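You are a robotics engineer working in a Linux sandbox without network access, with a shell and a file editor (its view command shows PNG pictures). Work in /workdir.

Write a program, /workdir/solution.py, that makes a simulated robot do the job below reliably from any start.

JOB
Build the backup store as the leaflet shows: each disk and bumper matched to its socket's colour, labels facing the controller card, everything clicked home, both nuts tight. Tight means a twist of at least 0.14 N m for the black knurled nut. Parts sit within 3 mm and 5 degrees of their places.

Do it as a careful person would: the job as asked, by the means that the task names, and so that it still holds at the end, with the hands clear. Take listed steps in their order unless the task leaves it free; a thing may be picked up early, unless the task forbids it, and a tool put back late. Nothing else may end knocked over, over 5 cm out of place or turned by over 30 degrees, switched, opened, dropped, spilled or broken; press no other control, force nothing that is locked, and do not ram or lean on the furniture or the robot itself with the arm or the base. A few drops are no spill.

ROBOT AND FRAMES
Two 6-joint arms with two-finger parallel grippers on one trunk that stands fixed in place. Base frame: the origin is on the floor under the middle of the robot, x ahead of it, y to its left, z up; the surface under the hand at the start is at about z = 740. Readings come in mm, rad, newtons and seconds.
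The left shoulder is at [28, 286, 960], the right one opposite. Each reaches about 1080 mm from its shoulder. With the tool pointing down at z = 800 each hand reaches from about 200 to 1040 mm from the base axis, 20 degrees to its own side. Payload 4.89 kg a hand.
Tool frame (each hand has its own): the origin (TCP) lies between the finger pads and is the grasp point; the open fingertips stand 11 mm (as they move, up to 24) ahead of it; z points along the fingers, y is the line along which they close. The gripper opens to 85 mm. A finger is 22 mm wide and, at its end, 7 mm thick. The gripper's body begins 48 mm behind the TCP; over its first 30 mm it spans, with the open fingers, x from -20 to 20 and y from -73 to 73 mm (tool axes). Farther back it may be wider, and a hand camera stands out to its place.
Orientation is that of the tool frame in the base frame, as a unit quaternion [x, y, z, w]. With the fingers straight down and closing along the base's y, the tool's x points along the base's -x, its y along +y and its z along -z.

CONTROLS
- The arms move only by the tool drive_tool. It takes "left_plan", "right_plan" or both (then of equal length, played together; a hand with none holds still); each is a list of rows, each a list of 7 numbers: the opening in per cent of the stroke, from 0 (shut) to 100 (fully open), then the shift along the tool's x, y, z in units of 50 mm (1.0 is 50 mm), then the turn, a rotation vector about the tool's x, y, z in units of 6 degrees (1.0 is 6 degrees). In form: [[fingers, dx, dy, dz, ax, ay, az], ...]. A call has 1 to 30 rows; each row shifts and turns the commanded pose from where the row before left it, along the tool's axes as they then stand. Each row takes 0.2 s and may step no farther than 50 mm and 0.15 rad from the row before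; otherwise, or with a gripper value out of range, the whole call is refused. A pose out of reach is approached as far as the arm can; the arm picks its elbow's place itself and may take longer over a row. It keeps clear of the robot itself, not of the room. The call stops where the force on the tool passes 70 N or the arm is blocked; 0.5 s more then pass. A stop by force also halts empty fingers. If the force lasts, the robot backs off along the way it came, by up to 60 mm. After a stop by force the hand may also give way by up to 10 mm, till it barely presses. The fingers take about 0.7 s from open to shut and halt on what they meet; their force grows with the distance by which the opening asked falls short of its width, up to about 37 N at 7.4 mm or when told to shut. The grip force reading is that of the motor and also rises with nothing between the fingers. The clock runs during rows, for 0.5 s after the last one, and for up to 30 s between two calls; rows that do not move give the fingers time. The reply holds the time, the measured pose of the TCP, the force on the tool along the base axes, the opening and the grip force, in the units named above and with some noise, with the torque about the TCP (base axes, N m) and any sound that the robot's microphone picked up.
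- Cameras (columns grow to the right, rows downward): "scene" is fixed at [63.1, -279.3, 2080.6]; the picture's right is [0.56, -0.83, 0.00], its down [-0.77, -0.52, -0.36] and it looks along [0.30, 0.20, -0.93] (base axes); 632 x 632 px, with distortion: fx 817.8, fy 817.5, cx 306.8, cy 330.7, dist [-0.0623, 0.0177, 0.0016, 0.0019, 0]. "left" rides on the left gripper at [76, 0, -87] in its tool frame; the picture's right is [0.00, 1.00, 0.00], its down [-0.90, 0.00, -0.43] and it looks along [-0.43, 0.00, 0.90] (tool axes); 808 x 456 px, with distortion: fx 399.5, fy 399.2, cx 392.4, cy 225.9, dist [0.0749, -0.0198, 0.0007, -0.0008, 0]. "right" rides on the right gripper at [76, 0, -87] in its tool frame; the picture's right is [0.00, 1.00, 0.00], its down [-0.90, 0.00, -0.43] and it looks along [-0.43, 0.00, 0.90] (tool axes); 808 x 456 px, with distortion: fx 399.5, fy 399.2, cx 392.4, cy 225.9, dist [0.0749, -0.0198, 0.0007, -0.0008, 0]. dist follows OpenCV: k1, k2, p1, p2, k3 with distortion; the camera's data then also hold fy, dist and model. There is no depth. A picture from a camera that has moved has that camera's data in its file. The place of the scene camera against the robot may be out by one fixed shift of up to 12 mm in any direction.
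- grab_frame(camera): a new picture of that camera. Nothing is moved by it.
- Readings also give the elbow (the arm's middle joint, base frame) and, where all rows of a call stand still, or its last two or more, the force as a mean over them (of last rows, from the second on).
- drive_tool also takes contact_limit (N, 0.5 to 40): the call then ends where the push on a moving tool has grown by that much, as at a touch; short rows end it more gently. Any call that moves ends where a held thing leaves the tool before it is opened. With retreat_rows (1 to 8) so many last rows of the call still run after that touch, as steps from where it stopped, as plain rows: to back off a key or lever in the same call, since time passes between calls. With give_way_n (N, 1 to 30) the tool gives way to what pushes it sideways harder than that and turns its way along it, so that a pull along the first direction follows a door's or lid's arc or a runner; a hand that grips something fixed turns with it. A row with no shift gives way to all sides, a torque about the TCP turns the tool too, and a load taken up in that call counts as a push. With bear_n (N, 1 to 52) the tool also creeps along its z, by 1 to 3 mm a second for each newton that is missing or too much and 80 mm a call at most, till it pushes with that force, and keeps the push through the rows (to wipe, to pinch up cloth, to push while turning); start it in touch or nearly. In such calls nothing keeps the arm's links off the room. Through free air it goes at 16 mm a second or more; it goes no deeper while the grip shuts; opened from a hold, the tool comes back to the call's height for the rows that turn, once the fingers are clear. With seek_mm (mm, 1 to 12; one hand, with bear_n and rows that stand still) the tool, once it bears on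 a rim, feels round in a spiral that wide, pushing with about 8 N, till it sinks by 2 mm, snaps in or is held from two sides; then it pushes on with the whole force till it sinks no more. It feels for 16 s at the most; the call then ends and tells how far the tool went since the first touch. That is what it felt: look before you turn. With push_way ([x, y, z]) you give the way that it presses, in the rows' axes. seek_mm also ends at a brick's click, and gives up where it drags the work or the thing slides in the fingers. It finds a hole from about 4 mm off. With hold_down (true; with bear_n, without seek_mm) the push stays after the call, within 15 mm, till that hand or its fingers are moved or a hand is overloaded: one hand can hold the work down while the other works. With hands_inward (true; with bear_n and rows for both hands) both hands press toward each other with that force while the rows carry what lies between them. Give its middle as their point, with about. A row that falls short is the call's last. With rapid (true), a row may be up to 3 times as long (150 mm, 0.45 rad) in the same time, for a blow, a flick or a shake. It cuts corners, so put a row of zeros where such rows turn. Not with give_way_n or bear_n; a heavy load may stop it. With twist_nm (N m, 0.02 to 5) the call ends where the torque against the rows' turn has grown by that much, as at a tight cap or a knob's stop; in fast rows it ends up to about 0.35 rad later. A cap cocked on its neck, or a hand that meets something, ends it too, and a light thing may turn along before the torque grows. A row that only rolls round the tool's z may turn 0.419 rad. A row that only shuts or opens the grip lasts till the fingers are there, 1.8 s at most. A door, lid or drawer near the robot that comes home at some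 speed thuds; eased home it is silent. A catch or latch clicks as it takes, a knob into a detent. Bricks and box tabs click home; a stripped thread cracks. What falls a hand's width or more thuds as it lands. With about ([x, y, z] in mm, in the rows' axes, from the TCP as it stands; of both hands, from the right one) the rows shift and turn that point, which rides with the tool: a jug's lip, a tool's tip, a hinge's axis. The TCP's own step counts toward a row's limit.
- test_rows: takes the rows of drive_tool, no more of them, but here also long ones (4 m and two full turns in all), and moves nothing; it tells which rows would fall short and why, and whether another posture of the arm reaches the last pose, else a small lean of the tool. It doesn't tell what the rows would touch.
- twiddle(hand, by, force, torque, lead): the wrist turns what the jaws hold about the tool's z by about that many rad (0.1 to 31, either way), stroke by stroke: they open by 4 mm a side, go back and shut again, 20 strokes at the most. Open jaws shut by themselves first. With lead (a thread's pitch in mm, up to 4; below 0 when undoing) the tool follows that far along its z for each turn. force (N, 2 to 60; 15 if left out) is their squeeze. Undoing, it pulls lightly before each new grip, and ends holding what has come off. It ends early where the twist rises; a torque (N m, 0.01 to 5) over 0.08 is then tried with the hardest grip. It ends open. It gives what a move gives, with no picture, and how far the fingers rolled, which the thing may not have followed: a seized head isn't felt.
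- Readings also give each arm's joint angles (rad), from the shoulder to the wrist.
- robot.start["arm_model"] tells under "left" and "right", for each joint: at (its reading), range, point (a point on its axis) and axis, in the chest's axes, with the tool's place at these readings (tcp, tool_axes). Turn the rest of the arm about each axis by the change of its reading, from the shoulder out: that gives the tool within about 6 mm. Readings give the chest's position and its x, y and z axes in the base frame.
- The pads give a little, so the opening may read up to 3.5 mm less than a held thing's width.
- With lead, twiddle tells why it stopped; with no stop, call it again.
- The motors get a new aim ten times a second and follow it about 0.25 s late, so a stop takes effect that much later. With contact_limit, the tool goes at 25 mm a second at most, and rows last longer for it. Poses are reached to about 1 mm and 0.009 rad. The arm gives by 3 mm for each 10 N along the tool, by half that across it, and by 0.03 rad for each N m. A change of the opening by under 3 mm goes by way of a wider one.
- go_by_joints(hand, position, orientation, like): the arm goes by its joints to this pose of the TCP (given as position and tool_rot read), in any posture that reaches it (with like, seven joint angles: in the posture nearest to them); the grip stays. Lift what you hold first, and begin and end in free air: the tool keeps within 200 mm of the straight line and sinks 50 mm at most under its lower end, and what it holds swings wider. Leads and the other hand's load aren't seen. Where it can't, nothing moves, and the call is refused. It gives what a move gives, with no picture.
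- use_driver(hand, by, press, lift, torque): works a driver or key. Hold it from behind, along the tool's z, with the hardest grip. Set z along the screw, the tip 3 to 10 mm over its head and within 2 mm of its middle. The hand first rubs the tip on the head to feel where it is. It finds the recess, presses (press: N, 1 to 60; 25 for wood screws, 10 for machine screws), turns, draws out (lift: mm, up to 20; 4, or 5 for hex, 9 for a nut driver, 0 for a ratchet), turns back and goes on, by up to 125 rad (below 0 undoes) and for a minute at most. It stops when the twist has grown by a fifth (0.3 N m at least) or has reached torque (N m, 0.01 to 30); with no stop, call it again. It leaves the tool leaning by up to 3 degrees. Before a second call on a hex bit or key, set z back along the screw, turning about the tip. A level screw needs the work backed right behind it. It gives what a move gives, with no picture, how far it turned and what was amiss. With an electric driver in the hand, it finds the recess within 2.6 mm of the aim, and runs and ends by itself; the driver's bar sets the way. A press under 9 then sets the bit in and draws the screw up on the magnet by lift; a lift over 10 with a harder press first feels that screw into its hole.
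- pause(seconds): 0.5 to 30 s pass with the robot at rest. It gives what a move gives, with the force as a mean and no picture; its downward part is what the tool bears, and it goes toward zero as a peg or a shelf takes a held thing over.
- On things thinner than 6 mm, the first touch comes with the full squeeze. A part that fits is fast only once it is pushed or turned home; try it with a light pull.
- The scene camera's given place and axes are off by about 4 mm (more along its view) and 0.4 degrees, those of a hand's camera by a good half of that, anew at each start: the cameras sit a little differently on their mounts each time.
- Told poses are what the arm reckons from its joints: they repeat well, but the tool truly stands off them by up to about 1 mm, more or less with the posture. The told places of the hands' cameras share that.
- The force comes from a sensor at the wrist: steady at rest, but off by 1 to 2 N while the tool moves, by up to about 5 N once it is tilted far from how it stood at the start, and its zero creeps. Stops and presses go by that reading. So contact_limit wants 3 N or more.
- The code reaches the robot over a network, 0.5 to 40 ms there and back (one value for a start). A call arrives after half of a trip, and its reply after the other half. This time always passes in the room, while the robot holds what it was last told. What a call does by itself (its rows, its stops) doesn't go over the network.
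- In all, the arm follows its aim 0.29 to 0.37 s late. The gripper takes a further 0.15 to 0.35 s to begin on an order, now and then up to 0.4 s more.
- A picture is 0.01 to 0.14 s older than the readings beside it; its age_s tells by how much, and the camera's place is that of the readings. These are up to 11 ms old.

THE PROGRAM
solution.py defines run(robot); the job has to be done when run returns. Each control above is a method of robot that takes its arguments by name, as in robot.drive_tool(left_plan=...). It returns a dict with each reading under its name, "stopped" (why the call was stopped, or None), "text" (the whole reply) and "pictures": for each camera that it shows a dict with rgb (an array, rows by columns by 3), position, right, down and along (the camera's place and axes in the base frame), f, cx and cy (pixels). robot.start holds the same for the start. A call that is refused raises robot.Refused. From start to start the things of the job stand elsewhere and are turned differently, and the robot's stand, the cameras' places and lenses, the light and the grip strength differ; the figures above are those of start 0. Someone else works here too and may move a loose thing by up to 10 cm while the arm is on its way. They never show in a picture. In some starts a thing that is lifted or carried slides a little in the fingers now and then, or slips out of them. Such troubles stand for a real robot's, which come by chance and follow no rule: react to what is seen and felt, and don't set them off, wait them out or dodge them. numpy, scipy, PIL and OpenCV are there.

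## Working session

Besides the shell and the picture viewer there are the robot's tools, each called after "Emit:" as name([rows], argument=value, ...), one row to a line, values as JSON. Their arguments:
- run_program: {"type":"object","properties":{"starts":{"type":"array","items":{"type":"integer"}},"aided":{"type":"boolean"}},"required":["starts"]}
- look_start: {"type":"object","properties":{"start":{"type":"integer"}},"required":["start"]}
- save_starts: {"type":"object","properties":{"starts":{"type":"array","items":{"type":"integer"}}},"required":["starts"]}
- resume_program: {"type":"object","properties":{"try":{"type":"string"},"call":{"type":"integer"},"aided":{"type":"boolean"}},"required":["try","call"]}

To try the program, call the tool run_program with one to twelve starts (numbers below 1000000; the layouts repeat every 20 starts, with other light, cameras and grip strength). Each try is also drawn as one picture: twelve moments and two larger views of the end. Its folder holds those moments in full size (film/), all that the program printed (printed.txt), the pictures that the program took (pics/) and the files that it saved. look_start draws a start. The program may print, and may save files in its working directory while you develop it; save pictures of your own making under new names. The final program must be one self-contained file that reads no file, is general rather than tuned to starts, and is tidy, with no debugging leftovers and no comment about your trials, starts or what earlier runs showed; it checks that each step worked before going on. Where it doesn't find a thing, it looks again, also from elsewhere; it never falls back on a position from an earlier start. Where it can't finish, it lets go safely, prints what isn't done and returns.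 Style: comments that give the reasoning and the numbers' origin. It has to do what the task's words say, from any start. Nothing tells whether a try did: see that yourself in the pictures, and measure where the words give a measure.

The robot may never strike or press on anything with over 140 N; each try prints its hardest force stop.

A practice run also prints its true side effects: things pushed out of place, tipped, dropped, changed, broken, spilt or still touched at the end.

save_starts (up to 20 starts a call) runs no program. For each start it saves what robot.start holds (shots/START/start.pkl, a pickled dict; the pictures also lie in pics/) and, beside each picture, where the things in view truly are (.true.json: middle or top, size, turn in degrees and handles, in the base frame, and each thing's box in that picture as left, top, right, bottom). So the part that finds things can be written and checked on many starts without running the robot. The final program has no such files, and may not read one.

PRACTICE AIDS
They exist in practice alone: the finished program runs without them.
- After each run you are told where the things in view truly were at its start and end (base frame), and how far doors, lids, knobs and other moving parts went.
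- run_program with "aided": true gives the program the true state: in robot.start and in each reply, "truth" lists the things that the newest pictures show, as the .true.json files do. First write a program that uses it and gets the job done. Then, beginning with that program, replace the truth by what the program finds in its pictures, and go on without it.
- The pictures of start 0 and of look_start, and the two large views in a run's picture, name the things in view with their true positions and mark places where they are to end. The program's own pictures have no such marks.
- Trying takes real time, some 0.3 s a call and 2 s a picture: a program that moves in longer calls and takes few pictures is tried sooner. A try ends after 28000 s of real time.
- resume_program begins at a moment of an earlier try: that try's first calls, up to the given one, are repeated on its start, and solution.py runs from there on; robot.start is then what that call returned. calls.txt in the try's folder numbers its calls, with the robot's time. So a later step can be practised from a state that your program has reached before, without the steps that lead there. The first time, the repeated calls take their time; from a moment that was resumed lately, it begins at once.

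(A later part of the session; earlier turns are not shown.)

```bash
cd /workdir; cat src/j_job.py
```

```text
# ------------------------------------------------------------------ the job

TIGHT = .2                  # N m: the 0.14 that is asked for, and room for the wrist sensor's error
PITCH = .8                  # mm a turn: the posts' thread is M5
TOUCH = 5.                  # N: clear of the force reading's error of 1 to 2 N, and too little to shift the base
PULL = 12.                  # N: a snapped part comes out at about 8; what holds harder is stuck
ATTEMPTS = 12               # for each part; setting a fallen one upright takes up to four


class Job:
    def __init__(self, robot):
        self.scene = Scene()
        self.arms = Arms(robot, self.scene)
        self.base_astray = False

    # ---- finding things

    def find_base(self):
        """Look down on the bench from more and more places till the base shows."""
        views = []
        for hand, sights in zip(self.arms.hands * 2, (((540, 110), (620, -60)), ((480, -150), (700, -100)),
                                                      ((400, 0), (760, 200)), ((420, -300), (800, 0)))):
            views += [self.arms.look_at(hand, (x, y, BENCH_Z), 540, 0, 14) for x, y in sights]
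            if self.scene.find_base(views):
                return
        raise Trouble('the base is not to be seen')

    def find_base_again(self):
        """The base has been shifted; it will not have been turned end for end."""
        scene, before = self.scene, self.scene.base
        self.find_base()
        if abs(wrap(yaw_of(scene.base) - yaw_of(before))) > 90:
            scene.base = scene.base @ spin(180)
        views = self.circle(scene.base[:3, 3] + (0, 0, 40), 330, (-70, 0, 70))
        if not (scene.follow_base(views, loose=4) and scene.follow_base(views)):
            scene.base = before
            raise Trouble('the base does not show clearly')
        self.base_astray = False

    def circle(self, place, distance, yaws, lean=25.5):
        """Views of a place from several sides, in the order that turns the nearer hand's wrist least."""
        hand = self.arms.nearest(place)
        yaws = sorted(yaws, key=lambda yaw: hand.wrist(hand.viewpoint(place, distance, yaw, lean)))
        return [self.arms.look_at(hand, place, distance, yaw, lean) for yaw in yaws]

    def sweep(self, hand, turn=0):
        """Views of the base from three sides, then of the hand's own half of the bench."""
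        side, middle = hand.side, self.scene.base[:3, 3]
        sights = (((0, 0), 300, -70, 25), ((0, -60), 300, 0, 15), ((0, 0), 300, 70, 25), ((0, 170), 380, 0, 20),
                  ((20, 330), 460, 0, 15), ((-20, 220), 430, -90, 30))
        return [self.arms.look_at(hand, middle + (x, side * y, 5), distance, side * (yaw + turn), lean)
                for (x, y), distance, yaw, lean in sights]

    def survey(self):
        """Find the base, learn from it how each camera really sits on its hand, and find the parts."""
        self.find_base()
        views = []
        for hand in self.arms.hands:
            some = self.sweep(hand)
            # From afar the base looks the same end for end; its guides tell which way round it lies.
            fits = [calibrate(some[:4], self.scene.base @ spin(turn), MOUNT) for turn in (0, 180)]
            self.scene.base, hand.mount, share = max(fits, key=lambda fit: fit[2])
            if share < .6:
                raise Trouble('the base does not show clearly to the %s camera' % hand.name)
            for view in some:
                view.camera = view.tool @ hand.mount
            views += some
        self.scene.map_bench(views)
        self.scene.find_all(views)
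        self.scene.map_ground()

    def examine(self, part, T):
        """Look closely from all four sides at what may be a part. Returns how well it shows and its pose."""
        shape, part.pose = part.shape, T
        x, y, _ = T[:3, np.ptp(shape.bounds, axis=0).argmax()]
        views = self.circle(part.middle, 170 + shape.length / 2, np.degrees(np.arctan2(y, x)) + (0, 90, 180, 270), 38)
        part.pose = None
        # From afar a small part's turn is hardly more than a guess, so the search is made again.
        T = next(iter(self.scene.sightings(part, views, apply(T, shape.middle), 30, [T])), T)
        T = self.scene.either_way(views, part, self.scene.right_way(views, part, T), .15)
        shows, T = judged(views, shape, T, (1, 1, 1, 1, 1, 1), self.scene.bodies(part))
        return shows, settled(shape, T)

    def search_for(self, part, turn):
        """Look for a part around where it last was, then all over the bench; turn varies the viewpoints."""
        scene, seen = self.scene, []
        for near in [True] * (part.last is not None) + [False]:
            centre = np.r_[(part.last if near else scene.base)[:2, 3], BENCH_Z]
            views = (self.circle(centre, 400, turn + np.array([-135, -45, 45, 135]), 30) if near
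                     else [view for hand in self.arms.hands for view in self.sweep(hand, turn)])
            # A part that slips over its slot or its seat mostly drops into it.
            guesses = [T for T in (part.slot, scene.base @ part.seat) if T is not None]
            for T in scene.sightings(part, views, centre, 250 if near else 620, guesses)[:3]:
                seen.append(self.examine(part, T))
                if seen[-1][0] > SHOWS:
                    part.pose = seen[-1][1]
                    return
        if best(seen)[0] < (DOUBTFUL + SHOWS) / 2:
            raise Trouble('it is not to be seen')
        part.pose = best(seen)[1]

    def inspect(self, plan):
        """Measure a part from close by: across the way that it will be held, then along it."""
        part, hand = plan.part, plan.hand
        top = np.r_[part.middle[:2], apply(part.pose, part.shape.corners)[:, 2].max() - 10]
        along = heading(plan.pick @ plan.hold.tool)
        across = min((along - 90, along + 90), key=lambda yaw: abs(hand.wrist(hand.viewpoint(top, 200, yaw))))
        views = [self.arms.look_at(hand, top, distance, yaw) for distance, yaw in ((215, across), (190, along))]
        # What stands in a rack may lean a little.
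        level = np.abs(part.pose[2, :3]).max() > .9999 and not (part.stand == RACK_FLOOR and tilt_of(part.pose) < 10)
        self.scene.explain(views, part)
        sigma = (2, 2, .3, .3, .3, 2) if level else (2, 2, .5, 1, 1, 2)
        shows, T = best([self.scene.measure(views, part, part.pose, sigma),
                         judged(views, part.shape, part.pose, sigma, self.scene.bodies(part))])
        if shows < DOUBTFUL:
            part.lose()
            raise Trouble('it is no longer where it was')
        part.pose = self.scene.either_way(views, part, settled(part.shape, T) if level else T, .15)

    # ---- handling

    def take(self, plan):
        """Close the fingers on the part."""
        part, hand, tool = plan.part, plan.hand, plan.pick @ plan.hold.tool
        self.arms.use(hand)
        hand.aim = plan.hold.opening(plan.margin)
        part.blocked += plan.hold,                      # till it proves otherwise
        self.arms.travel(hand, tool @ shift(z=-APPROACH))
        part.lose()
        if not (hand.move(tool, contact_limit=TOUCH) and hand.settle(tool, contact_limit=TOUCH)):
            raise Trouble('the fingers met something on their way to it')
        # It may have been moved since the last look, and closing on a corner would knock it over.
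        views = self.scene.explain([hand.look()], part, shadowed=True)
        if judged(views, part.shape, plan.pick, (.7, .7, .5, .3, .3, .5), self.scene.bodies(part))[0] < ABSENT:
            part.blocked = ()
            raise Trouble('it is not between the fingers')
        hand.grip(plan.hold.width - 12)                 # the squeeze is full from 7.4 mm short of the width
        if not plan.holding:
            raise Trouble('the fingers did not close on it')
        part.blocked = ()
        if part.slot is None and part.stand == RACK_FLOOR and abs(plan.pick[2, 3] - BENCH_Z - RACK_FLOOR) < 3:
            part.slot = plan.pick

    def lift(self, plan, height):
        """Draw the held part straight up."""
        free = plan.hand.move(shift(z=height) @ plan.hand.goal, contact_limit=PULL)
        plan.check()
        if not free:
            raise Trouble('it is stuck')

    def let_go(self, plan):
        hand = plan.hand
        hand.grip(max(plan.hold.opening(3.5), hand.opening))
        hand.move(hand.goal @ shift(z=-APPROACH), contact_limit=PULL)

    def watch_hold(self, plan, view):
        """Correct where the part is taken to lie in the fingers.

        One picture cannot tell a shift along the line of sight, so only what can really happen is tried: it stays
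        put, slides down, or swings about the pinch. More tries always match a little better, so they need a lead."""
        shape, others = plan.part.shape, self.scene.bodies(plan.part)
        down = unit(-view.tool[2, :3] * (1, 0, 1))

        def moved(slide, swing):
            return view.tool @ nudged(plan.gripped, np.r_[slide * down, 0, swing, 0], plan.hold.pinch)

        def tried(guess, lead, give=.5):
            shows, T = judged([view], shape, guess, (.6, .3, .6, .3, give, .3), others, view.tool)
            return shows - lead, inv(view.tool) @ T, lead

        tries = [tried(moved(slide, 0), .1 * (slide > 0)) for slide in np.arange(0, 28, 2.5)]
        if plan.may_swing:
            poses = np.array([moved(slide, swing) for slide in range(-10, 21, 2) for swing in range(-60, 61, 3)])
            tries += [tried(T, .15, 1.5) for T in poses[np.argsort(-agreement([view], shape, poses, 500))[:10]]]
        _, plan.held, lead = best(tries)
        if lead:
            plan.gripped = plan.held

    def over(self, plan, height):
        """The tool's pose that has the part this high over where it is to go."""
        return shift(z=height) @ self.scene.base @ plan.put @ inv(plan.held)

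    def gap(self, plan):
        return plan.hand.tool[2, 3] - self.over(plan, 0)[2, 3]

    def line_up(self, plan):
        """Bring the part just over its guides, with it and the base measured in the same pictures."""
        part, hand = plan.part, plan.hand
        self.arms.travel(hand, self.over(plan, plan.rim + 30), plan)
        for height in (plan.rim + 30, plan.rim + 4):
            if hand.move(self.over(plan, height), contact_limit=TOUCH):
                hand.settle(self.over(plan, height), contact_limit=TOUCH)
            plan.check()
            views = self.scene.explain([hand.look()], part, shadowed=True)
            self.watch_hold(plan, views[0])
            if plan.seats and norm(turn_of(plan.held @ plan.hold.tool)) > (4 if part.thread else 15):
                raise Trouble('it has swung in the fingers')
            if plan.seats and not self.scene.follow_base(views, [(part.shape, hand.tool @ plan.held)]):
                self.base_astray = True
                raise Trouble('the base is no longer where it was')
            if plan.seats and part.clicks and self.scene.wrong_end(views, part, hand.tool @ plan.held, .2):
                plan.turn_round()
                raise Trouble('it is held the wrong way round')
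        hand.settle(self.over(plan, plan.rim + 3), contact_limit=TOUCH)

    def lower(self, plan, rest, seek):
        """Lower the part till it bears, which should be at the height rest; if higher, feel round for its guides.

        True if it bears at about that height."""
        hand = plan.hand
        if hand.move(shift(z=rest - 6 - self.gap(plan)) @ hand.goal, contact_limit=TOUCH) and not hand.clicked:
            return False
        if plan.holding and not hand.clicked and self.gap(plan) > rest + 2.2:
            hand.drive([hand.goal] * 3, bear_n=12, seek_mm=seek, push_way=(-hand.goal[2, :3]).tolist())
            hand.goal = hand.tool.copy()
        return abs(self.gap(plan) - rest) < (3.5 if plan.part.clicks else 2.4)

    def push(self, plan, seek, lodged):
        """Set the part in its seat and press it home. True when it is; one that fell in may have clicked then."""
        part, hand = plan.part, plan.hand
        idle, hand.clicked = hand.force[2], False
        if not self.lower(plan, part.thread, seek):
            return False
        # The arm gives 3 mm for each 10 N; from 29 N on the part would slide in the fingers.
        for _ in range(5):
            if hand.clicked or part.thread or not plan.holding or hand.force[2] - idle > (18 if part.clicks else 12):
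                break
            hand.drive([shift(z=-2) @ hand.goal] * 2)
        hand.drive([raised(hand.goal, hand.position[2] - 1)] * 2)
        return hand.clicked or plan.holding and (not part.clicks or lodged and self.gap(plan) < 1.2)

    def tighten(self, plan):
        """Run a nut down its thread. True if the twist rises after most of that way: a cocked nut jams at once.

        Else it is screwed off again and held for a new start. The hand's height tells less than its turns do,
        as the fingers take a new grip at each stroke."""
        hand = plan.hand
        run_down = hand.twiddle(PITCH, torque=TIGHT) * PITCH > .7 * plan.part.thread
        if 'rose to the torque' in hand.stopped and (run_down or abs(self.gap(plan)) < 2):
            return True
        hand.twiddle(-PITCH)
        hand.grip(plan.hold.width - 12)
        return False

    def confirm(self, plan):
        """Look at a part that has been let go in its seat, and at the base, which may have crept under the push."""
        part, hand, scene = plan.part, plan.hand, self.scene
        part.pose = scene.base @ plan.put
        views = [self.arms.look_at(hand, part.middle, 200 + part.shape.middle[2], heading(hand.goal))]
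        scene.follow_base(views)
        scene.explain(views, part)
        if judged(views, part.shape, scene.base @ plan.put, (.5,) * 6, scene.bodies(part))[0] < ABSENT:
            part.lose()
            raise Trouble('it does not show in its seat')
        if part.shape is FAN:                   # it fits any way round, so its sticker is read
            views = [self.arms.look_at(hand, part.middle, 200, yaw_of(scene.base) + 180, 40)]
            part.pose = scene.either_way(views, part, part.pose, .15)
            if not scene.in_seat(part, part.pose):
                raise Trouble('it stands the wrong way in its seat')

    def seat(self, plan):
        """Take the held part to its seat and make it fast. One that has fallen into it is only pushed."""
        part = plan.part
        lodged = self.scene.in_seat(part, plan.pick)
        if lodged:
            plan.put = part.seat @ spin(yaw_of(inv(self.scene.base) @ plan.pick))
        else:
            self.lift(plan, 25)
        for seek in (2, 3, 4):
            if not lodged:
                self.line_up(plan)
            if (lodged and part.thread or self.push(plan, seek, lodged)) and (not part.thread or self.tighten(plan)):
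                return
            plan.check()
            lodged, plan.may_swing = False, True
            self.lift(plan, max(plan.rim + 15 - self.gap(plan), 15))
        raise Trouble('it does not go home')

    def set_down(self, plan):
        """Put the held part down where its plan says."""
        self.lift(plan, 25)
        self.line_up(plan)
        self.lower(plan, 0, 3)
        plan.check()
        plan.part.pose = self.scene.base @ plan.put

    def drag(self, part):
        """Press the shut fingertips on a part that gives no hold, and draw it into the open: they grip better than the bench."""
        try:
            hand, tool, way = self.arms.way_out(part)
        finally:
            part.lose()
        self.arms.use(hand)
        hand.aim = 0.
        self.arms.travel(hand, shift(z=35) @ tool)
        if not hand.move(shift(z=-8) @ tool, contact_limit=TOUCH):
            hand.move(shift(*way) @ hand.goal, speed=8., bear_n=8, push_way=(-hand.goal[2, :3]).tolist())
            hand.goal, part.last, part.blocked = hand.tool.copy(), shift(*way) @ part.last, ()
        hand.move(shift(z=40) @ hand.goal)

    def abandon(self, plan):
        """After a failure: put the part aside if it is still held, else note where it was lost."""
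        hand = plan.hand
        if plan.holding:
            try:
                self.arms.aside(plan)
                self.set_down(plan)
            except Trouble:
                if plan.holding:
                    hand.move(raised(hand.goal, BENCH_Z), contact_limit=TOUCH)
        plan.part.last = hand.tool @ plan.held

    def attempt(self, part, number):
        """One try at a part: it is seated, or put down so that the next try can seat it."""
        if self.base_astray:
            self.find_base_again()
        if part.pose is None:
            self.search_for(part, 35 * (number % 3 - 1))
        plan = self.arms.choose(part)
        if plan:
            self.inspect(plan)
            plan = self.arms.choose(part, plan.hand)
        if not plan:
            self.drag(part)
            return
        try:
            self.take(plan)
            self.seat(plan) if plan.seats else self.set_down(plan)
        except Trouble:
            self.abandon(plan)
            raise
        finally:
            self.let_go(plan)
        if plan.seats and not part.thread:              # a nut's twist has proved more than a look could
            self.confirm(plan)
        part.seated = plan.seats

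    def build(self):
        """Seat the parts in order; each rests on those before it, so the first that fails ends the job."""
        self.survey()
        for part in self.scene.parts:
            for number in range(ATTEMPTS):
                try:
                    self.attempt(part, number)
                except Trouble as trouble:
                    print('%s: %s' % (part.name, trouble))
                if part.seated:
                    break
            else:
                return


def run(robot):
    job = Job(robot)
    for step in (job.build, *[functools.partial(job.arms.park, hand) for hand in job.arms.hands]):
        try:
            step()
        except Trouble as trouble:
            print('Stopped: %s' % trouble)
    left = [part.name for part in job.scene.parts if not part.seated]
    print('Not done: ' + ', '.join(left) if left else 'The store is built.')
```

```bash
cd /workdir; cat src/a_core.py src/d_parts.py src/f_hand.py
```

```text
import contextlib
import dataclasses
import functools
import itertools
import re

import cv2
import numpy as np
from scipy import ndimage
from scipy.spatial import KDTree
from scipy.spatial.transform import Rotation


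# ------------------------------------------------------------------ poses
# A pose is a 4 x 4 matrix, in mm. Angles are in degrees unless a name says otherwise.

def pose(position=(0, 0, 0), turn=(0, 0, 0)):
    """The pose with this place and this rotation vector (degrees)."""
    T = np.eye(4)
    T[:3, :3] = cv2.Rodrigues(np.radians(np.asarray(turn, float)))[0]
    T[:3, 3] = position
    return T


def shift(x=0., y=0., z=0.):
    return pose((x, y, z))


def spin(yaw):
    return pose(turn=(0, 0, yaw))


def inv(T):
    out = np.eye(4)
    out[:3, :3] = T[:3, :3].T
    out[:3, 3] = -T[:3, :3].T @ T[:3, 3]
    return out


def apply(T, points):
    return np.asarray(points, float) @ T[:3, :3].T + T[:3, 3]


def turn_of(T):
    return Rotation.from_matrix(T[:3, :3]).as_rotvec(degrees=True)


def yaw_of(T):
    return np.degrees(np.arctan2(T[1, 0], T[0, 0]))


def tilt_of(T):
    return np.degrees(np.arccos(np.clip(T[..., 2, 2], -1, 1)))


def raised(T, z):
    """T at another height."""
    return shift(z=z - T[2, 3]) @ T


def wrap(angle):
    return (angle + 180.) % 360. - 180.


def norm(v):
    return np.sqrt(np.einsum('...i,...i', v, v))


def unit(v):
    return v / np.maximum(norm(v), 1e-9)[..., None]


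def nudged(T, x, pivot):
    """T shifted by x[:3] and turned by x[3:] about the pivot, all in the frame that T maps into."""
    return shift(*(pivot + x[:3])) @ pose(turn=x[3:6]) @ shift(*-pivot) @ T


# ------------------------------------------------------------------ the parts
# Sizes are measured in the hand cameras' pictures. Each part's origin is the middle of its foot, and its x points
# the way the base's x does once it is seated: from the fan toward the card.

PLATE = 12.                                     # the base plate's thickness
POST_X, POST_SHOULDER, POST_TOP = 114., 132., 147.
WALL_Y, FAN_X, FILTER_X, CARD_X = 37.4, -78., -98., 80.
SOCKET_X = dict(red=-42., green=-14., blue=14., yellow=42.)


def fence(x0, x1, y0, y1, height, outer):
    """A piece of a black guide on the base, 3 mm thick; its top slopes in, leaving 1 mm along the outer side."""
    rim = dict(x0=(x0, x0 + 1, y0, y1), x1=(x1 - 1, x1, y0, y1), y0=(x0, x1, y0, y0 + 1), y1=(x0, x1, y1 - 1, y1))
    return [('black', x0, x1, y0, y1, PLATE, PLATE + height - 1.5),
            ('black', *rim[outer], PLATE + height - 1.5, PLATE + height)]


def bracket(x, width):
    """The U-shaped guide at one side of the fan or the filter."""
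    x0, x1 = x - width / 2 - 3.4, x + width / 2 + 3.4
    return (fence(x0, x0 + 3, 28.5, 38.4, 12.6, 'x0') + fence(x1 - 3, x1, 28.5, 38.4, 12.6, 'x1')
            + fence(x0, x1, 35.4, 38.4, 12.6, 'y1'))


BASE = Shape(
    [block('white', 247.4, 107.4, 0, PLATE), block('mat', 92, 34, PLATE, 13.3)]
    + mirrored(fence(-62.3, 62.3, 28.1, 31.1, 5.3, 'y0') + fence(-62.3, 62.3, 43.7, 46.7, 5.3, 'y1')
               + bracket(FAN_X, 15) + bracket(FILTER_X, 6), y=True)
    + mirrored(fence(59.3, 62.3, 28.1, 46.7, 5.3, 'x1') + fence(52.4, 55.4, 15.5, 25.4, 4.6, 'x1')
               + fence(45.5, 55.4, 22.4, 25.4, 4.6, 'y1'), x=True, y=True),
    rods=[('steel', x, 0, *size) for x in (-POST_X, POST_X)
          for size in ((4.9, PLATE, POST_SHOULDER), (2.4, POST_SHOULDER, POST_TOP))],
    blunt=[block('unknown', 8, 63, PLATE, 21, CARD_X), block('unknown', 248.4, 108.4, 0, 1)]
    + mirrored([('unknown', 118, 124.2, 48, 54.2, 0, PLATE + .2)], x=True, y=True))


def far_base_shape(covered):
    """The base as it shows from afar, where its thin guides and posts are no help, less some boxes that cover it."""
    return Shape([block('white', 247.4, 107.4, 0, PLATE), block('mat', 92, 34, PLATE, 13.3)],
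                 blunt=mirrored([('unknown', -106, 106, 22, 48, PLATE, 13)], y=True) + covered)


BACKPLANE = Shape([block('board', 103.8, 43.8, 0, 1.6)]
                  + [block(colour, 8.9, 41.9, 1.6, 8.5, x) for colour, x in SOCKET_X.items()],
                  blunt=[block('unknown', 3, 32, 8.5, 8.55, x) for x in SOCKET_X.values()])

WALL = Shape([block('slate', 117.6, 12, 0, 8.5), block('slate', 117.4, 3.3, 8.5, 60.3), block('slate', 117.4, 1, 60.3, 62)]
             + [block('slate', *size, x + side * 7.4) for x in SOCKET_X.values() for side in (-1, 1)
                for size in ((3.7, 11.8, 8.5, 59.4), (1, 11.5, 59.4, 62))], hull=(117.6, 12, 0, 62))

FAN = Shape([block('black', 15.2, 69.6, 0, 69.6)],
            blunt=[block('unknown', 15.3, 62, 10, 60), block('unknown', 15.3, 50, 4, 66),
                   block('black', 15.4, 16, 25, 45), block('sticker', .1, 10, 25.5, 44.5, 7.7)])

FILTER = Shape([block('white', 6, 70.3, 0, 69), block('white', 3.6, 24, 69, 88), block('mat', 6.1, 59.8, 7.5, 64)],
               blunt=[block('unknown', 6.2, 3, 7.5, 64)])

CARD = Shape([block('olive', 1.6, 56.4, 0, 80), block('maroon', .1, 56.4, 5, 80, .8)]
             + [block('white', 6.1, 14.1, 63, 80, 3.85, y) for y in (-14.1, 14.1)],
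             blunt=[block('unknown', 6, 25, 27, 52, 3.8), block('unknown', 1.8, 56.5, 0, 6)])


def disk_shape(colour):
    return Shape([block('silver', 9.55, 70.3, 0, 99.5), block(colour, 9.65, 62, 72, 89.2),
                  block('board', .1, 60.3, 1, 41, -4.8)], blunt=[block('paper', .1, 59, 20, 67, 4.8)])


def racked_disk_shape(colour):
    """A disk among its neighbours in the rack, which hide its lower part."""
    return Shape([block('silver', 9.55, 70.3, 0, 99.5), block(colour, 9.65, 62, 72, 89.2)],
                 blunt=[block('unknown', 9.7, 70.4, 0, 70)])


def bumper_shape(colour):
    """A cap, and under it a skirt round the pocket that takes the disk. Its rounded edges show inside its hull."""
    return Shape([block(colour, 15.3, 75.9, 6, 13.1), block('hollow', 10.4, 71, 5.9, 6)]
                 + mirrored([(colour, 5.2, 7.4, -37.9, 37.9, .9, 6)], x=True)
                 + mirrored([(colour, -5.2, 5.2, 35.5, 37.9, .9, 6)], y=True), hull=(15.3, 75.8, 0, 13.7))


BAR = Shape([block('white', 248, 44, 0, 4.2), block('black', 89.8, 12, 18, 25.2)]
            + [block('black', 9.8, 12, 4.2, 18, x) for x in (-40, 40)],
            blunt=mirrored([('unknown', 118, 124.2, 16, 22.2, 0, 4.3)], x=True, y=True),
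            rods=[('black', x, 0, 2.8, 4.2, 4.25) for x in (-POST_X, POST_X)])

NUT = Shape(rods=[('knurl', 0, 0, 10.8, 5.3, 17), ('knurl', 0, 0, 6, 0, 5.3), ('hollow', 0, 0, 2.6, 16, 17.02)],
            spacing=2.)

# The wooden stands on which parts wait; they matter only as things to keep clear of.
RACK_FLOOR, RACK_RIM = 6., 14.
DISK_RACK = Shape(blunt=[block('wood', 168, 90, 0, 6)]
                  + mirrored([block('wood', 16, 10, 6, 20, x, 34) for x in (21, 63)], x=True, y=True))
FAN_RACK = Shape(blunt=[block('wood', 160, 90, 0, 6)]
                 + mirrored([block('wood', 22, 10, 6, 20, 54, 34), block('wood', 13, 10, 6, 20, 0, 34)], x=True, y=True))
BLOCK = Shape(blunt=[block('wood', 80, 30, 0, 10)])


# ------------------------------------------------------------------ the arms

STROKE = 85.                                    # mm between the pads at 100 per cent
DOWN = pose(turn=(0, 180, 0))                   # fingers down, closing along y, the camera toward the robot
MOUNT = pose((76, 0, -87), (0, -25.5, 0)) @ spin(90)        # the camera in the tool's frame, as drawn
ROW_MM, ROW_DEG = 45., 8.                       # a row may step 50 mm and 0.15 rad
WRIST_LIMIT = 168.                              # the last joint turns 175 degrees either way


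class Trouble(Exception):
    """A step did not work; the text says how."""


class OutOfReach(Trouble):
    """The arm fell short of a pose."""


def heading(tool):
    """The tool's turn about the vertical, 0 with the camera toward the robot."""
    return np.degrees(np.arctan2(-tool[0, 1], tool[1, 1]))


def lean_of(tool):
    return 180. - tilt_of(tool)


class Hand:
    """One arm: its latest readings, its moves and its camera."""

    def __init__(self, robot, name):
        self.robot, self.name = robot, name
        self.side = 1 if name == 'left' else -1
        self.shoulder = np.r_[robot.start['arm_model'][name]['point'][0][:2], robot.start['chest position'][2]]
        self.mount = MOUNT
        self.aim = STROKE
        self.clicked = False
        self.note(robot.start)
        self.goal = self.tool.copy()

    def note(self, reply):
        self.stopped = reply['stopped'] or ''
        self.tool = np.eye(4)
        self.tool[:3, :3] = Rotation.from_quat(reply[self.name + '_tool_rot']).as_matrix()
        self.tool[:3, 3] = reply[self.name + '_position']
        self.force = np.array(reply.get(self.name + '_mean force', reply[self.name + '_force']), float)
        self.opening = reply[self.name + '_grip_width']
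        self.clicked = 'snap' in reply['text'] or self.clicked and 'heard: pop' not in reply['text']

    def call(self, control, **arguments):
        try:
            reply = getattr(self.robot, control)(**arguments)
        except self.robot.Refused as refusal:
            self.goal = self.tool.copy()
            raise Trouble('the robot refused: %s' % refusal) from None
        self.note(reply)
        return reply

    @property
    def position(self):
        return self.tool[:3, 3].copy()

    def pan(self, tool):
        """The shoulder's angle for a pose, or for many: the arm's plane passes 134 mm beside the wrist (arm_model)."""
        x, y, _ = np.moveaxis(tool[..., :3, 3] - 242. * tool[..., :3, 2] - self.shoulder, -1, 0)
        return np.degrees(np.arctan2(-self.side * y, x) - np.arcsin(np.minimum(1., 134. / np.hypot(x, y))))

    def joints(self, tool):
        """Where the three wrist joints lie for this pose, from the tool inward (lengths from arm_model)."""
        pan = np.radians(self.pan(tool))
        outward = np.stack([np.sin(pan), self.side * np.cos(pan), 0 * pan], -1)
        last = tool[..., :3, 3] - 242. * tool[..., :3, 2]
        middle = last + 100. * self.side * unit(np.cross(outward, tool[..., :3, 2]))
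        return np.array([last, middle, middle + 127. * outward])

    def reach(self, tool):
        """The reach to spare (mm): upper arm and forearm make 813."""
        return 813. - norm(self.joints(tool)[2] - self.shoulder)

    def slack(self, tool):
        """The same, or less if the wrist or the gripper is near the chest or a shoulder (distances from test_rows)."""
        wrist, body = (tool[..., :3, 3] - back * tool[..., :3, 2] - self.shoulder for back in (242., 100.))
        return np.min([self.reach(tool), norm(wrist) - 280, norm(wrist[..., ::2] + (0, 60)) - 195,
                       norm(body[..., :2]) - 210, norm(body[..., :2] + (0, 2 * self.shoulder[1])) - 295], 0)

    def within_reach(self, tool):
        """A pose, where need be nearer the shoulder."""
        while self.reach(tool) < 12:
            tool = shift(*unit(self.shoulder[:2] - tool[:2, 3]) * 10) @ tool
        return tool

    def wrist(self, tool):
        """The last joint's angle for this pose."""
        last, middle, _ = self.joints(tool)
        x, y = (np.sum((middle - last) * tool[..., :3, k], -1) for k in (0, 1))
        return self.side * np.degrees(np.arctan2(y, x))

    def between(self, start, end, shares):
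        """The poses at these shares of the straight way from start to end, turning the way the wrist allows."""
        yaws = [self.side * (self.wrist(T) - self.pan(T)) for T in (start, end)]
        leans = [spin(-yaw) @ T for yaw, T in zip(yaws, (start, end))]
        lean = turn_of(inv(leans[0]) @ leans[1])
        poses = [spin(yaws[0] + s * (yaws[1] - yaws[0])) @ leans[0] @ pose(turn=s * lean) for s in shares]
        for T, s in zip(poses, shares):
            T[:3, 3] = start[:3, 3] + s * (end[:3, 3] - start[:3, 3])
        return poses

    def path(self, start, end, speed):
        """Poses from start to end, a row apart, easing in and out."""
        turn = 100 * norm(turn_of(inv(start) @ self.between(start, end, [.01])[0]))
        steps = np.ones(max(int(np.ceil(max(norm(end[:3, 3] - start[:3, 3]) / speed, turn / ROW_DEG))), 1))
        if len(steps) > 1:
            steps = np.r_[.5, steps[1:], .5]
        return self.between(start, end, np.cumsum(steps) / steps.sum())

    def drive(self, poses, **options):
        """Run through these poses, a row each. False if the robot stopped short.

        Rows count from the commanded pose, kept here as goal: the measured one strays from it by the joints' play."""
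        for k in range(0, len(poses), 30):
            rows, start = [], self.goal
            for T in poses[k:k + 30]:
                step, self.goal = inv(self.goal) @ T, T
                rows.append([float(v) for v in (100 * self.aim / STROKE, *step[:3, 3] / 50, *turn_of(step) / 6)])
            if 'out of reach' in self.call('drive_tool', **{self.name + '_plan': rows}, **options)['text']:
                self.goal = self.tool.copy()
                raise OutOfReach('the %s arm cannot get there' % self.name)
            if 'as far along as the tool got' in self.stopped:
                way = unit(self.goal[:3, 3] - start[:3, 3])
                self.goal = shift(*(way * (way @ (self.position - self.goal[:3, 3])))) @ self.goal
            elif self.stopped:
                self.goal = self.tool.copy()
            if self.stopped:
                return False
        return True

    def move(self, *targets, speed=ROW_MM, rest=1, **options):
        """Go straight from target to target; still rows let the lagging arm round no corner and come to rest."""
        poses = [self.goal]
        for T in targets:
            poses += self.path(poses[-1], T, speed) + [T] * rest
        return self.drive(poses[1:], **options)

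    def go(self, *targets, **options):
        """A move through free air, repeated from the measured pose if the hand ends farther off than its play."""
        for _ in range(3):
            if not self.move(*targets, **options):
                return False
            error = inv(self.goal) @ self.tool
            if norm(error[:3, 3]) < 1.6 and norm(turn_of(error)) < .7:
                break
            self.goal, targets = self.tool.copy(), targets[-1:]
        return True

    def settle(self, target, **options):
        """Bring the measured pose, not just the commanded one, to a target close by."""
        for _ in range(3):
            error = inv(target) @ self.tool
            if norm(error[:3, 3]) < .3 and norm(turn_of(error)) < .25:
                break
            if not self.move(target @ inv(self.tool) @ self.goal, **options):
                return False
        return True

    def grip(self, opening):
        self.aim = float(np.clip(opening, 0, STROKE))
        self.drive([self.goal])

    def twiddle(self, lead, **options):
        """Screw what is held on or off till the robot stops by itself, 13 turns at the most. Returns the turns made."""
        rolled = 0.
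        for _ in range(5):
            reply = self.call('twiddle', hand=self.name, by=31 * float(np.sign(lead)), lead=lead, **options)
            rolled += sum(map(float, re.findall(r'fingers rolled: -?([\d.]+)', reply['text'])))
            self.goal, self.aim = self.tool.copy(), self.opening
            if self.stopped:
                break
        return rolled / (2 * np.pi)

    def look(self):
        view = View(self.robot.grab_frame(camera=self.name)['pictures'][self.name], self.name, None, self.opening)
        # The camera's axes are told to more digits than the tool's; its place is taken from the tool's.
        self.tool[:3, :3] = view.told[:3, :3] @ MOUNT[:3, :3].T
        view.tool = self.tool.copy()
        view.camera = view.tool @ self.mount
        return view

    def viewpoint(self, *where):
        return self.within_reach(viewpoint(*where))


def viewpoint(target, distance, yaw=0., lean=25.5):
    """The tool's pose that has the camera this far from the target, its axis leaning this much from the vertical."""
    tool = spin(yaw) @ pose(turn=(0, 25.5 - lean, 0)) @ DOWN
    camera = tool @ MOUNT
    return shift(*(np.asarray(target, float) - distance * camera[:3, 2] - camera[:3, 3])) @ tool
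```

```bash
cd /workdir; cat src/h_scene.py
```

```text
# ------------------------------------------------------------------ what is where

UPRIGHT, TUMBLED = (2.5, 2.5, 0, 0, 0, 4), (4, 4, 4, 9, 9, 9)       # how far the tries of a search lie apart
# Marks for how well a part shows, as judged tells it.
SHOWS = .95                 # found: look-alikes stay under this
DOUBTFUL = .7               # enough where it is expected
ABSENT = .35                # what bare bench or an empty seat stay under
CELL, CORNER, CELLS = 2., np.array([0., -1100.]), (750, 1100)       # the grid of the maps of the bench
STANCES = [pose(turn=turn) for turn in ((0, 0, 0), (0, 90, 0), (0, -90, 0), (90, 0, 0), (-90, 0, 0), (180, 0, 0))]


def grid_around(centre, radius, step):
    places = np.stack(np.meshgrid(*[np.arange(-radius, radius + 1, step)] * 2), -1).reshape(-1, 2)
    return places[norm(places) <= radius] + centre[:2]


def at_height(places, z):
    return np.c_[places, np.full(len(places), z)]


def cell_of(places):
    """The number of the map's cell that each place (x, y) lies in."""
    x, y = (np.clip((places[..., k] - CORNER[k]) / CELL, 0, CELLS[k] - 1).astype(np.int32) for k in (0, 1))
    return x * CELLS[1] + y


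def widened(values, by):
    """A map with each cell raised to the highest value within this many mm."""
    return cv2.dilate(values, cv2.getStructuringElement(cv2.MORPH_ELLIPSE, (2 * int(by / CELL) + 1,) * 2))


def room_in(area):
    """A map of how far each cell lies inside an area."""
    return CELL * cv2.distanceTransform(np.uint8(area), cv2.DIST_L2, 5)


def height_map(bodies):
    """The bodies' heights over the bench; their skins leave holes, which widening fills."""
    points = np.concatenate([apply(T, shape.skin[0]) for shape, T in bodies])
    heights = np.zeros(CELLS, np.float32)
    np.maximum.at(heights.ravel(), cell_of(points), np.float32(points[:, 2] - BENCH_Z))
    return heights


def standing(shape, stance):
    """The pose in which a shape, turned so, rests at z = 0 with the middle of its hull over the origin."""
    return shift(*-apply(stance, shape.hull.mean(0))[:2], -apply(stance, shape.corners)[:, 2].min()) @ stance


def settled(shape, T, floor=BENCH_Z):
    """T set level if it is nearly so, and on the floor if it is nearly there: that is truer than any picture.

    The shape's middle, which is the best measured, stays put."""
    if not len(shape.boxes) and 20 < tilt_of(T) < 160:
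        T = T @ spin(np.degrees(np.arctan2(T[2, 1], T[2, 0])))          # a round thing is given a level y
    up = max((T[:3, :3] @ stance[2, :3] for stance in STANCES), key=lambda axis: axis[2])
    if up[2] < np.cos(np.radians(4 if shape.length > 50 else 10)):
        return T
    T = nudged(T, np.r_[0, 0, 0, np.degrees(np.cross(up, (0, 0, 1)))], apply(T, shape.middle))
    gap = apply(T, shape.corners)[:, 2].min() - floor
    return shift(z=-gap) @ T if abs(gap) < 3 else T


def lying_tries(views, shape, stance, floors):
    """What search has to try for a shape that rests in this way on one of these points."""
    middles = floors + apply(standing(shape, stance), shape.hull.mean(0))
    vote = votes(views, shape, middles)
    likeliest = np.argsort(-vote)[:15000]
    return (np.array([(spin(yaw) @ stance)[:3, :3] for yaw in range(0, 360, 15 if shape.length < 90 else 10)]),
            middles[likeliest[vote[likeliest] > 0]])


def tumbled_tries(views, shape, centre, radius):
    """What search has to try for a shape that leans on things: all turns, near the hearts of the clouds of its paints."""
    step = 6. if radius < 300 else 9.
    span = np.arange(-radius, radius, step)
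    cells = np.stack(np.meshgrid(centre[0] + span, centre[1] + span, BENCH_Z + np.arange(3, 170, step)), -1)
    vote = np.reshape([votes(views, shape, row.reshape(-1, 3)) for row in cells], cells.shape[:3])
    cloud = ndimage.gaussian_filter(np.maximum(vote, 0) ** 2, shape.length / 7 / step, mode='constant')
    peak = (cloud == ndimage.maximum_filter(cloud, 5)) & (cloud > .25 * cloud.max())
    around = np.array(list(itertools.product(range(-2, 3), range(-2, 3), range(-3, 4)))) * min(shape.length / 12, 7)
    turns = Rotation.random(1500, 0).as_matrix()                        # some 12 degrees from any turn
    return [(turns, heart + around) for heart in cells[peak][np.argsort(-cloud[peak])[:4]]]


def twins(shape, T):
    """The poses that are easily taken for T: those in which the shape fills about the same box.

    The nut is nearly a ball, so that is every way in which it can rest; on collar and rim it leans by 48 degrees."""
    if shape is NUT:
        return [T] + [shift(*apply(T, shape.middle)) @ spin(yaw) @ pose(turn=(0, tilt, 0)) @ shift(*-shape.middle)
                      for tilt in (0, 48, 90, 180) for yaw in range(0, 360, 24 if tilt % 180 else 360)]
    size, turns = np.ptp(shape.bounds, axis=0), Rotation.create_group('O')
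    return [T @ nudged(np.eye(4), np.r_[0, 0, 0, turn.as_rotvec(degrees=True)], shape.middle) for turn in turns
            if np.abs(np.abs(turn.apply(size)) - size).max() < 5]


def judged(views, shape, T, sigma, others, frame=np.eye(4)):
    """A pose refined on the edges, and before it how well the shape shows there.

    That is the agreement of the colours plus the share of the edges found: over 1.2 for a part in plain sight."""
    fit = Fit(views, shape, T, sigma, others, (4, 2, 1.5), frame)
    return agreement(views, shape, fit.pose[None], 1000, others)[0] + fit.share, fit.pose


def best(candidates):
    return max(candidates, key=lambda candidate: candidate[0], default=(-1., None))


class Scene:
    """What is known of the bench: where it is bare, its outline, the leaflet, the base, the stands and the parts."""

    def __init__(self):
        self.parts = parts_in_order()
        self.bare = self.outline = self.base = self.ground = None
        self.stands, self.leaflet, self.backdrop = [], [], []

    def place(self, part):
        return self.base @ part.seat if part.seated else part.pose

    def bodies(self, without=None):
        return [(BASE, self.base)] + self.stands + [(part.shape, self.place(part)) for part in self.parts
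                                                    if part is not without and self.place(part) is not None]

    def obstacles(self, without=None):
        return self.bodies(without) + self.leaflet

    def explain(self, views, part, shadowed=False):
        """Set aside in these views all that known things other than the part account for."""
        for view in views:
            view.evidence = Evidence(view, self.obstacles(part), shadowed)
        return views

    def in_seat(self, part, T):
        """Whether a part at the pose T stands in its guides, the right way round."""
        off = inv(self.base @ part.seat) @ T
        turned = 0 if part.thread else min(abs(wrap(yaw_of(off) - turn)) for turn in part.turns)
        return norm(off[:2, 3]) < 3 and -3 < off[2, 3] < part.rim - 2 and max(tilt_of(off), turned) < 7

    def find_base(self, views):
        """Search the views for the base, less what the seated parts cover of it. True if found."""
        covered = [('unknown', *apply(part.seat, part.shape.bounds).T.ravel() + (-4, 4, -4, 4, 0, 0))
                   for part in self.parts if part.seated]
        shape, floors = far_base_shape(covered), at_height(grid_around(np.array([600., 0.]), 450, 8.), BENCH_Z)
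        score, T = best(search(views, shape, [lying_tries(views, shape, STANCES[0], floors)], UPRIGHT, 4))
        if score > (.2 if covered else .5):
            self.base = T
        return self.base is T

    def follow_base(self, views, load=(), loose=1):
        """Refit the base with what is seated on it: it lies loose and creeps. False if it is not about where it was.

        The walls only hide things here: their dark ribs give poor edges."""
        riders = [part for part in self.parts if part.seated and part.shape is not WALL]
        others = [(part.shape, self.place(part)) for part in self.parts
                  if part not in riders and self.place(part) is not None]
        fit = Fit(views, BASE, settled(BASE, self.base), (1.2 * loose, 1.2 * loose, .4, .03, .03, .4 * loose),
                  others + list(load), (12, 6, 3, 1.5)[loose == 1:], riders=[(part.shape, part.seat) for part in riders])
        if fit.share > .35:
            self.base = fit.pose
        return fit.share > .35

    def map_bench(self, views):
        """The bench's outline, and the room that the leaflet takes: it hides the bench from some 200 mm behind the base."""
        self.bare = bare_bench(views)
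        self.outline = cv2.convexHull(self.bare.astype(np.float32))[:, 0]
        x, y = (self.bare - self.base[:2, 3]).T
        rows = np.unique(y[np.abs(y) < 120])
        ends = np.array([x[(y == row) & (x < 350)].max(initial=0) for row in rows])
        slope = np.median([(b - a) / (q - p) for (p, a), (q, b) in itertools.combinations(zip(rows, ends), 2)])
        far = np.median(ends - slope * rows)
        foot = shift(*self.base[:2, 3] + (far, 0), BENCH_Z) @ spin(-np.degrees(np.arctan(slope)))
        x, y, _ = apply(inv(foot), at_height(self.bare, 0)).T
        beside = np.r_[y[(x > 25) & (x < 60) & (np.abs(y) > 60)], -400, 400]
        slab = Shape(blunt=[('unknown', 0, 200, beside[beside < 0].max(), beside[beside > 0].min(), -100, 320)])
        self.leaflet = [(slab, foot @ pose(turn=(0, 25, 0)))]               # it leans back by some 30 degrees

    def map_ground(self):
        """The heights of what is not part of the job, once the parts are known.

        Where no bare bench shows, something some 60 mm high may lie. Whatever ends the bench at the back may be
        another board like the leaflet, so that is taken to be, strip by strip: the backdrop."""
        x, y = self.bare.T
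        slab, T = self.leaflet[0]
        right, left = apply(T, [(0, side, 0) for side in slab.bounds[:, 1]])[:, 1]
        strips = np.r_[np.arange(right - 50, -1100, -50), np.arange(left, 1100, 50)]
        feet = [max(x[(y >= strip) & (y < strip + 50)].max(initial=0), T[0, 3] - 40) for strip in strips]
        sine, cosine = np.sin(np.radians(25)), np.cos(np.radians(25))
        boards = [('unknown', foot * cosine, foot * cosine + 200, strip, strip + 50, foot * sine - 100, foot * sine + 320)
                  for foot, strip in zip(feet, strips)]
        self.backdrop = [(Shape(blunt=boards), pose((0, 0, BENCH_Z), (0, 25, 0)))]
        places = np.stack(np.meshgrid(*[np.arange(2, count, 5) for count in CELLS], indexing='ij'), -1) * CELL + CORNER
        sky = np.array([700., 0., 1e6])
        rays = unit(at_height(places.reshape(-1, 2), BENCH_Z) - sky)
        tall = sky[2] + cast(self.leaflet + self.backdrop, sky, rays)[0] * rays[:, 2] - BENCH_Z
        bare = np.zeros(CELLS, np.float32)
        bare.ravel()[cell_of(self.bare)] = 1
        unknown = (widened(bare, 12) == 0) & (widened(height_map(self.bodies()), 30) == 0)     # things cast shadows
        self.ground = np.maximum(cv2.resize(np.float32(tall).reshape(places.shape[:2]), CELLS[::-1]), 60 * unknown,
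                                 dtype=np.float32)

    def relief(self, without=None):
        """The map of all heights over the bench, and one of how badly a part would land there (0: on open bench).

        Among tall things it may wedge (1); near the bench's edge it may topple over it and be lost (4)."""
        heights = np.maximum(self.ground, height_map(self.bodies(without)))
        crowded = cv2.blur(np.minimum(widened(heights, 6) / 60, 1), (int(120 / CELL),) * 2)
        on_bench = cv2.fillConvexPoly(np.zeros(CELLS, np.uint8), np.int32((self.outline - CORNER) / CELL)[:, ::-1], 1)
        return heights, crowded + 4 * np.maximum(1 - room_in(on_bench) / 150, 0) ** 2

    def open_spots(self, part, shoulders):
        """Places where a part can be put down, one well within reach of each shoulder: near the base, and in the open."""
        heights, risk = self.relief(part)
        places = self.bare[self.bare[:, 0] > 330]
        room = room_in(widened(heights, 4) < 3).take(cell_of(places))
        merit, spots = np.minimum(room, 100) - 40 * risk.take(cell_of(places)) - norm(places - self.base[:2, 3]) / 12, []
        for shoulder in shoulders:
            spots.append(places[np.argmax(merit - np.maximum(norm(places - shoulder[:2]) - 720, 0) / 3)])
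            merit[norm(places - spots[-1]) < 100] = -np.inf
        return np.array(spots)

    def wrong_end(self, views, part, T, lead):
        """Whether the views favour T turned end for end by more than lead."""
        return len(part.turns) == 1 and right_end(views, part.shape, T, self.bodies(part)) < -lead

    def either_way(self, views, part, T, lead=0.):
        """T, turned where the part's marks show that it lies another way than its outline tells."""
        T = T @ spin(180 * self.wrong_end(views, part, T, lead))
        return fan_upright(views, T) if part.shape is FAN else T

    def right_way(self, views, part, T):
        """Of T and its twins, the one that the views favour, in doubt the upright one.

        Edges count by number: a plain side explains less."""
        shape, others = part.shape, self.bodies(part)
        fits = [Fit(views, shape, twin, (1.5, 1.5, 1.5, 3, 3, 3), others, (6, 3, 1.5)) for twin in twins(shape, T)]
        most = max(fit.expected for fit in fits) + 10
        return best([(agreement(views, shape, fit.pose[None], 2000, others)[0] + (fit.found - fit.expected / 2) / most
                      + .02 * fit.pose[2, 2], fit.pose) for fit in fits])[1]

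    def measure(self, views, part, T, sigma, shape=None):
        """Refine a part's pose by its colours, then by its edges. Returns how well it shows and the pose."""
        others, shape = self.bodies(part), shape or part.shape
        return judged(views, shape, climb(views, shape, T, sigma, others=others)[1], np.maximum(sigma, .3), others)

    def on_bench(self, centre, radius, step):
        places = grid_around(centre, radius, step)
        return places[inside_by(self.outline, places) > -25]        # the bench has a rim of another colour

    def find(self, part, views):
        """Search the views for a part that stands as at the start, under no other known thing. True if found."""
        shape, floor = part.waiting or part.shape, BENCH_Z + part.stand
        places = self.on_bench(self.base[:3, 3], 620, 8. if shape is BAR else 4.)
        for other, T in self.obstacles(part):
            if other not in dict(self.stands) or not part.stand:
                own = apply(inv(T), at_height(places, BENCH_Z + 8))
                places = places[~np.all((own > other.bounds[0] - 3) & (own < other.bounds[1] + 3), 1)]
        found = search(views, shape, [lying_tries(views, shape, STANCES[0], at_height(places, floor))], UPRIGHT, 8,
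                       self.bodies(part))
        shows, T = best([self.measure(views, part, T, (1, 1, .3, 1, 1, 1), shape)
                         for score, T in found[:5] if score > found[0][0] - .25])
        if shows > SHOWS:
            part.pose = settled(shape, T, floor)
        return shows > SHOWS

    def find_all(self, views):
        """Search for every part; the plainest first, which rule out places for the rest."""
        for kind in ('backplane', 'disk', 'filter', 'fan', 'bar', 'bumper', 'wall', 'card', 'nut'):
            some = [part for part in self.parts if part.name.endswith(kind)]
            found = [part.pose for part in some if self.find(part, views)]
            stand = dict(disk=DISK_RACK, filter=FAN_RACK, backplane=BLOCK).get(kind)
            if stand and len(found) == len(some):
                self.stands.append((stand, shift(*np.mean(found, 0)[:2, 3], BENCH_Z) @ spin(yaw_of(found[0]))))
        for part in self.parts:
            if part.pose is not None:
                part.pose = self.either_way(views, part, part.pose)

    def sightings(self, part, views, centre, radius, guesses):
        """Poses in which the views may show a part that has been moved or has fallen, the likeliest first."""
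        shape, others = part.shape, self.obstacles(part)
        self.explain(views, part)
        sky = np.r_[centre[:2], 1e5]
        rays = unit(at_height(self.on_bench(centre, radius, 8. if shape is BAR else 4.), BENCH_Z) - sky)
        floors = sky + rays * cast(others, sky, rays)[0][:, None]
        tries = [lying_tries(views, shape, stance, floors) for stance in STANCES]
        found = search(views, shape, tries + tumbled_tries(views, shape, centre, radius), TUMBLED, 12, others)
        guesses = guesses + [T for _, T in found[:6]]
        seen = sorted((self.measure(views, part, T, (1, 1, 1, 2, 2, 2)) for T in guesses), key=lambda s: -s[0])
        poses = []
        for shows, T in seen:
            if shows > .5 and all(norm(apply(T, shape.middle) - apply(S, shape.middle)) > 10 for S in poses):
                poses.append(T)
        return poses
```

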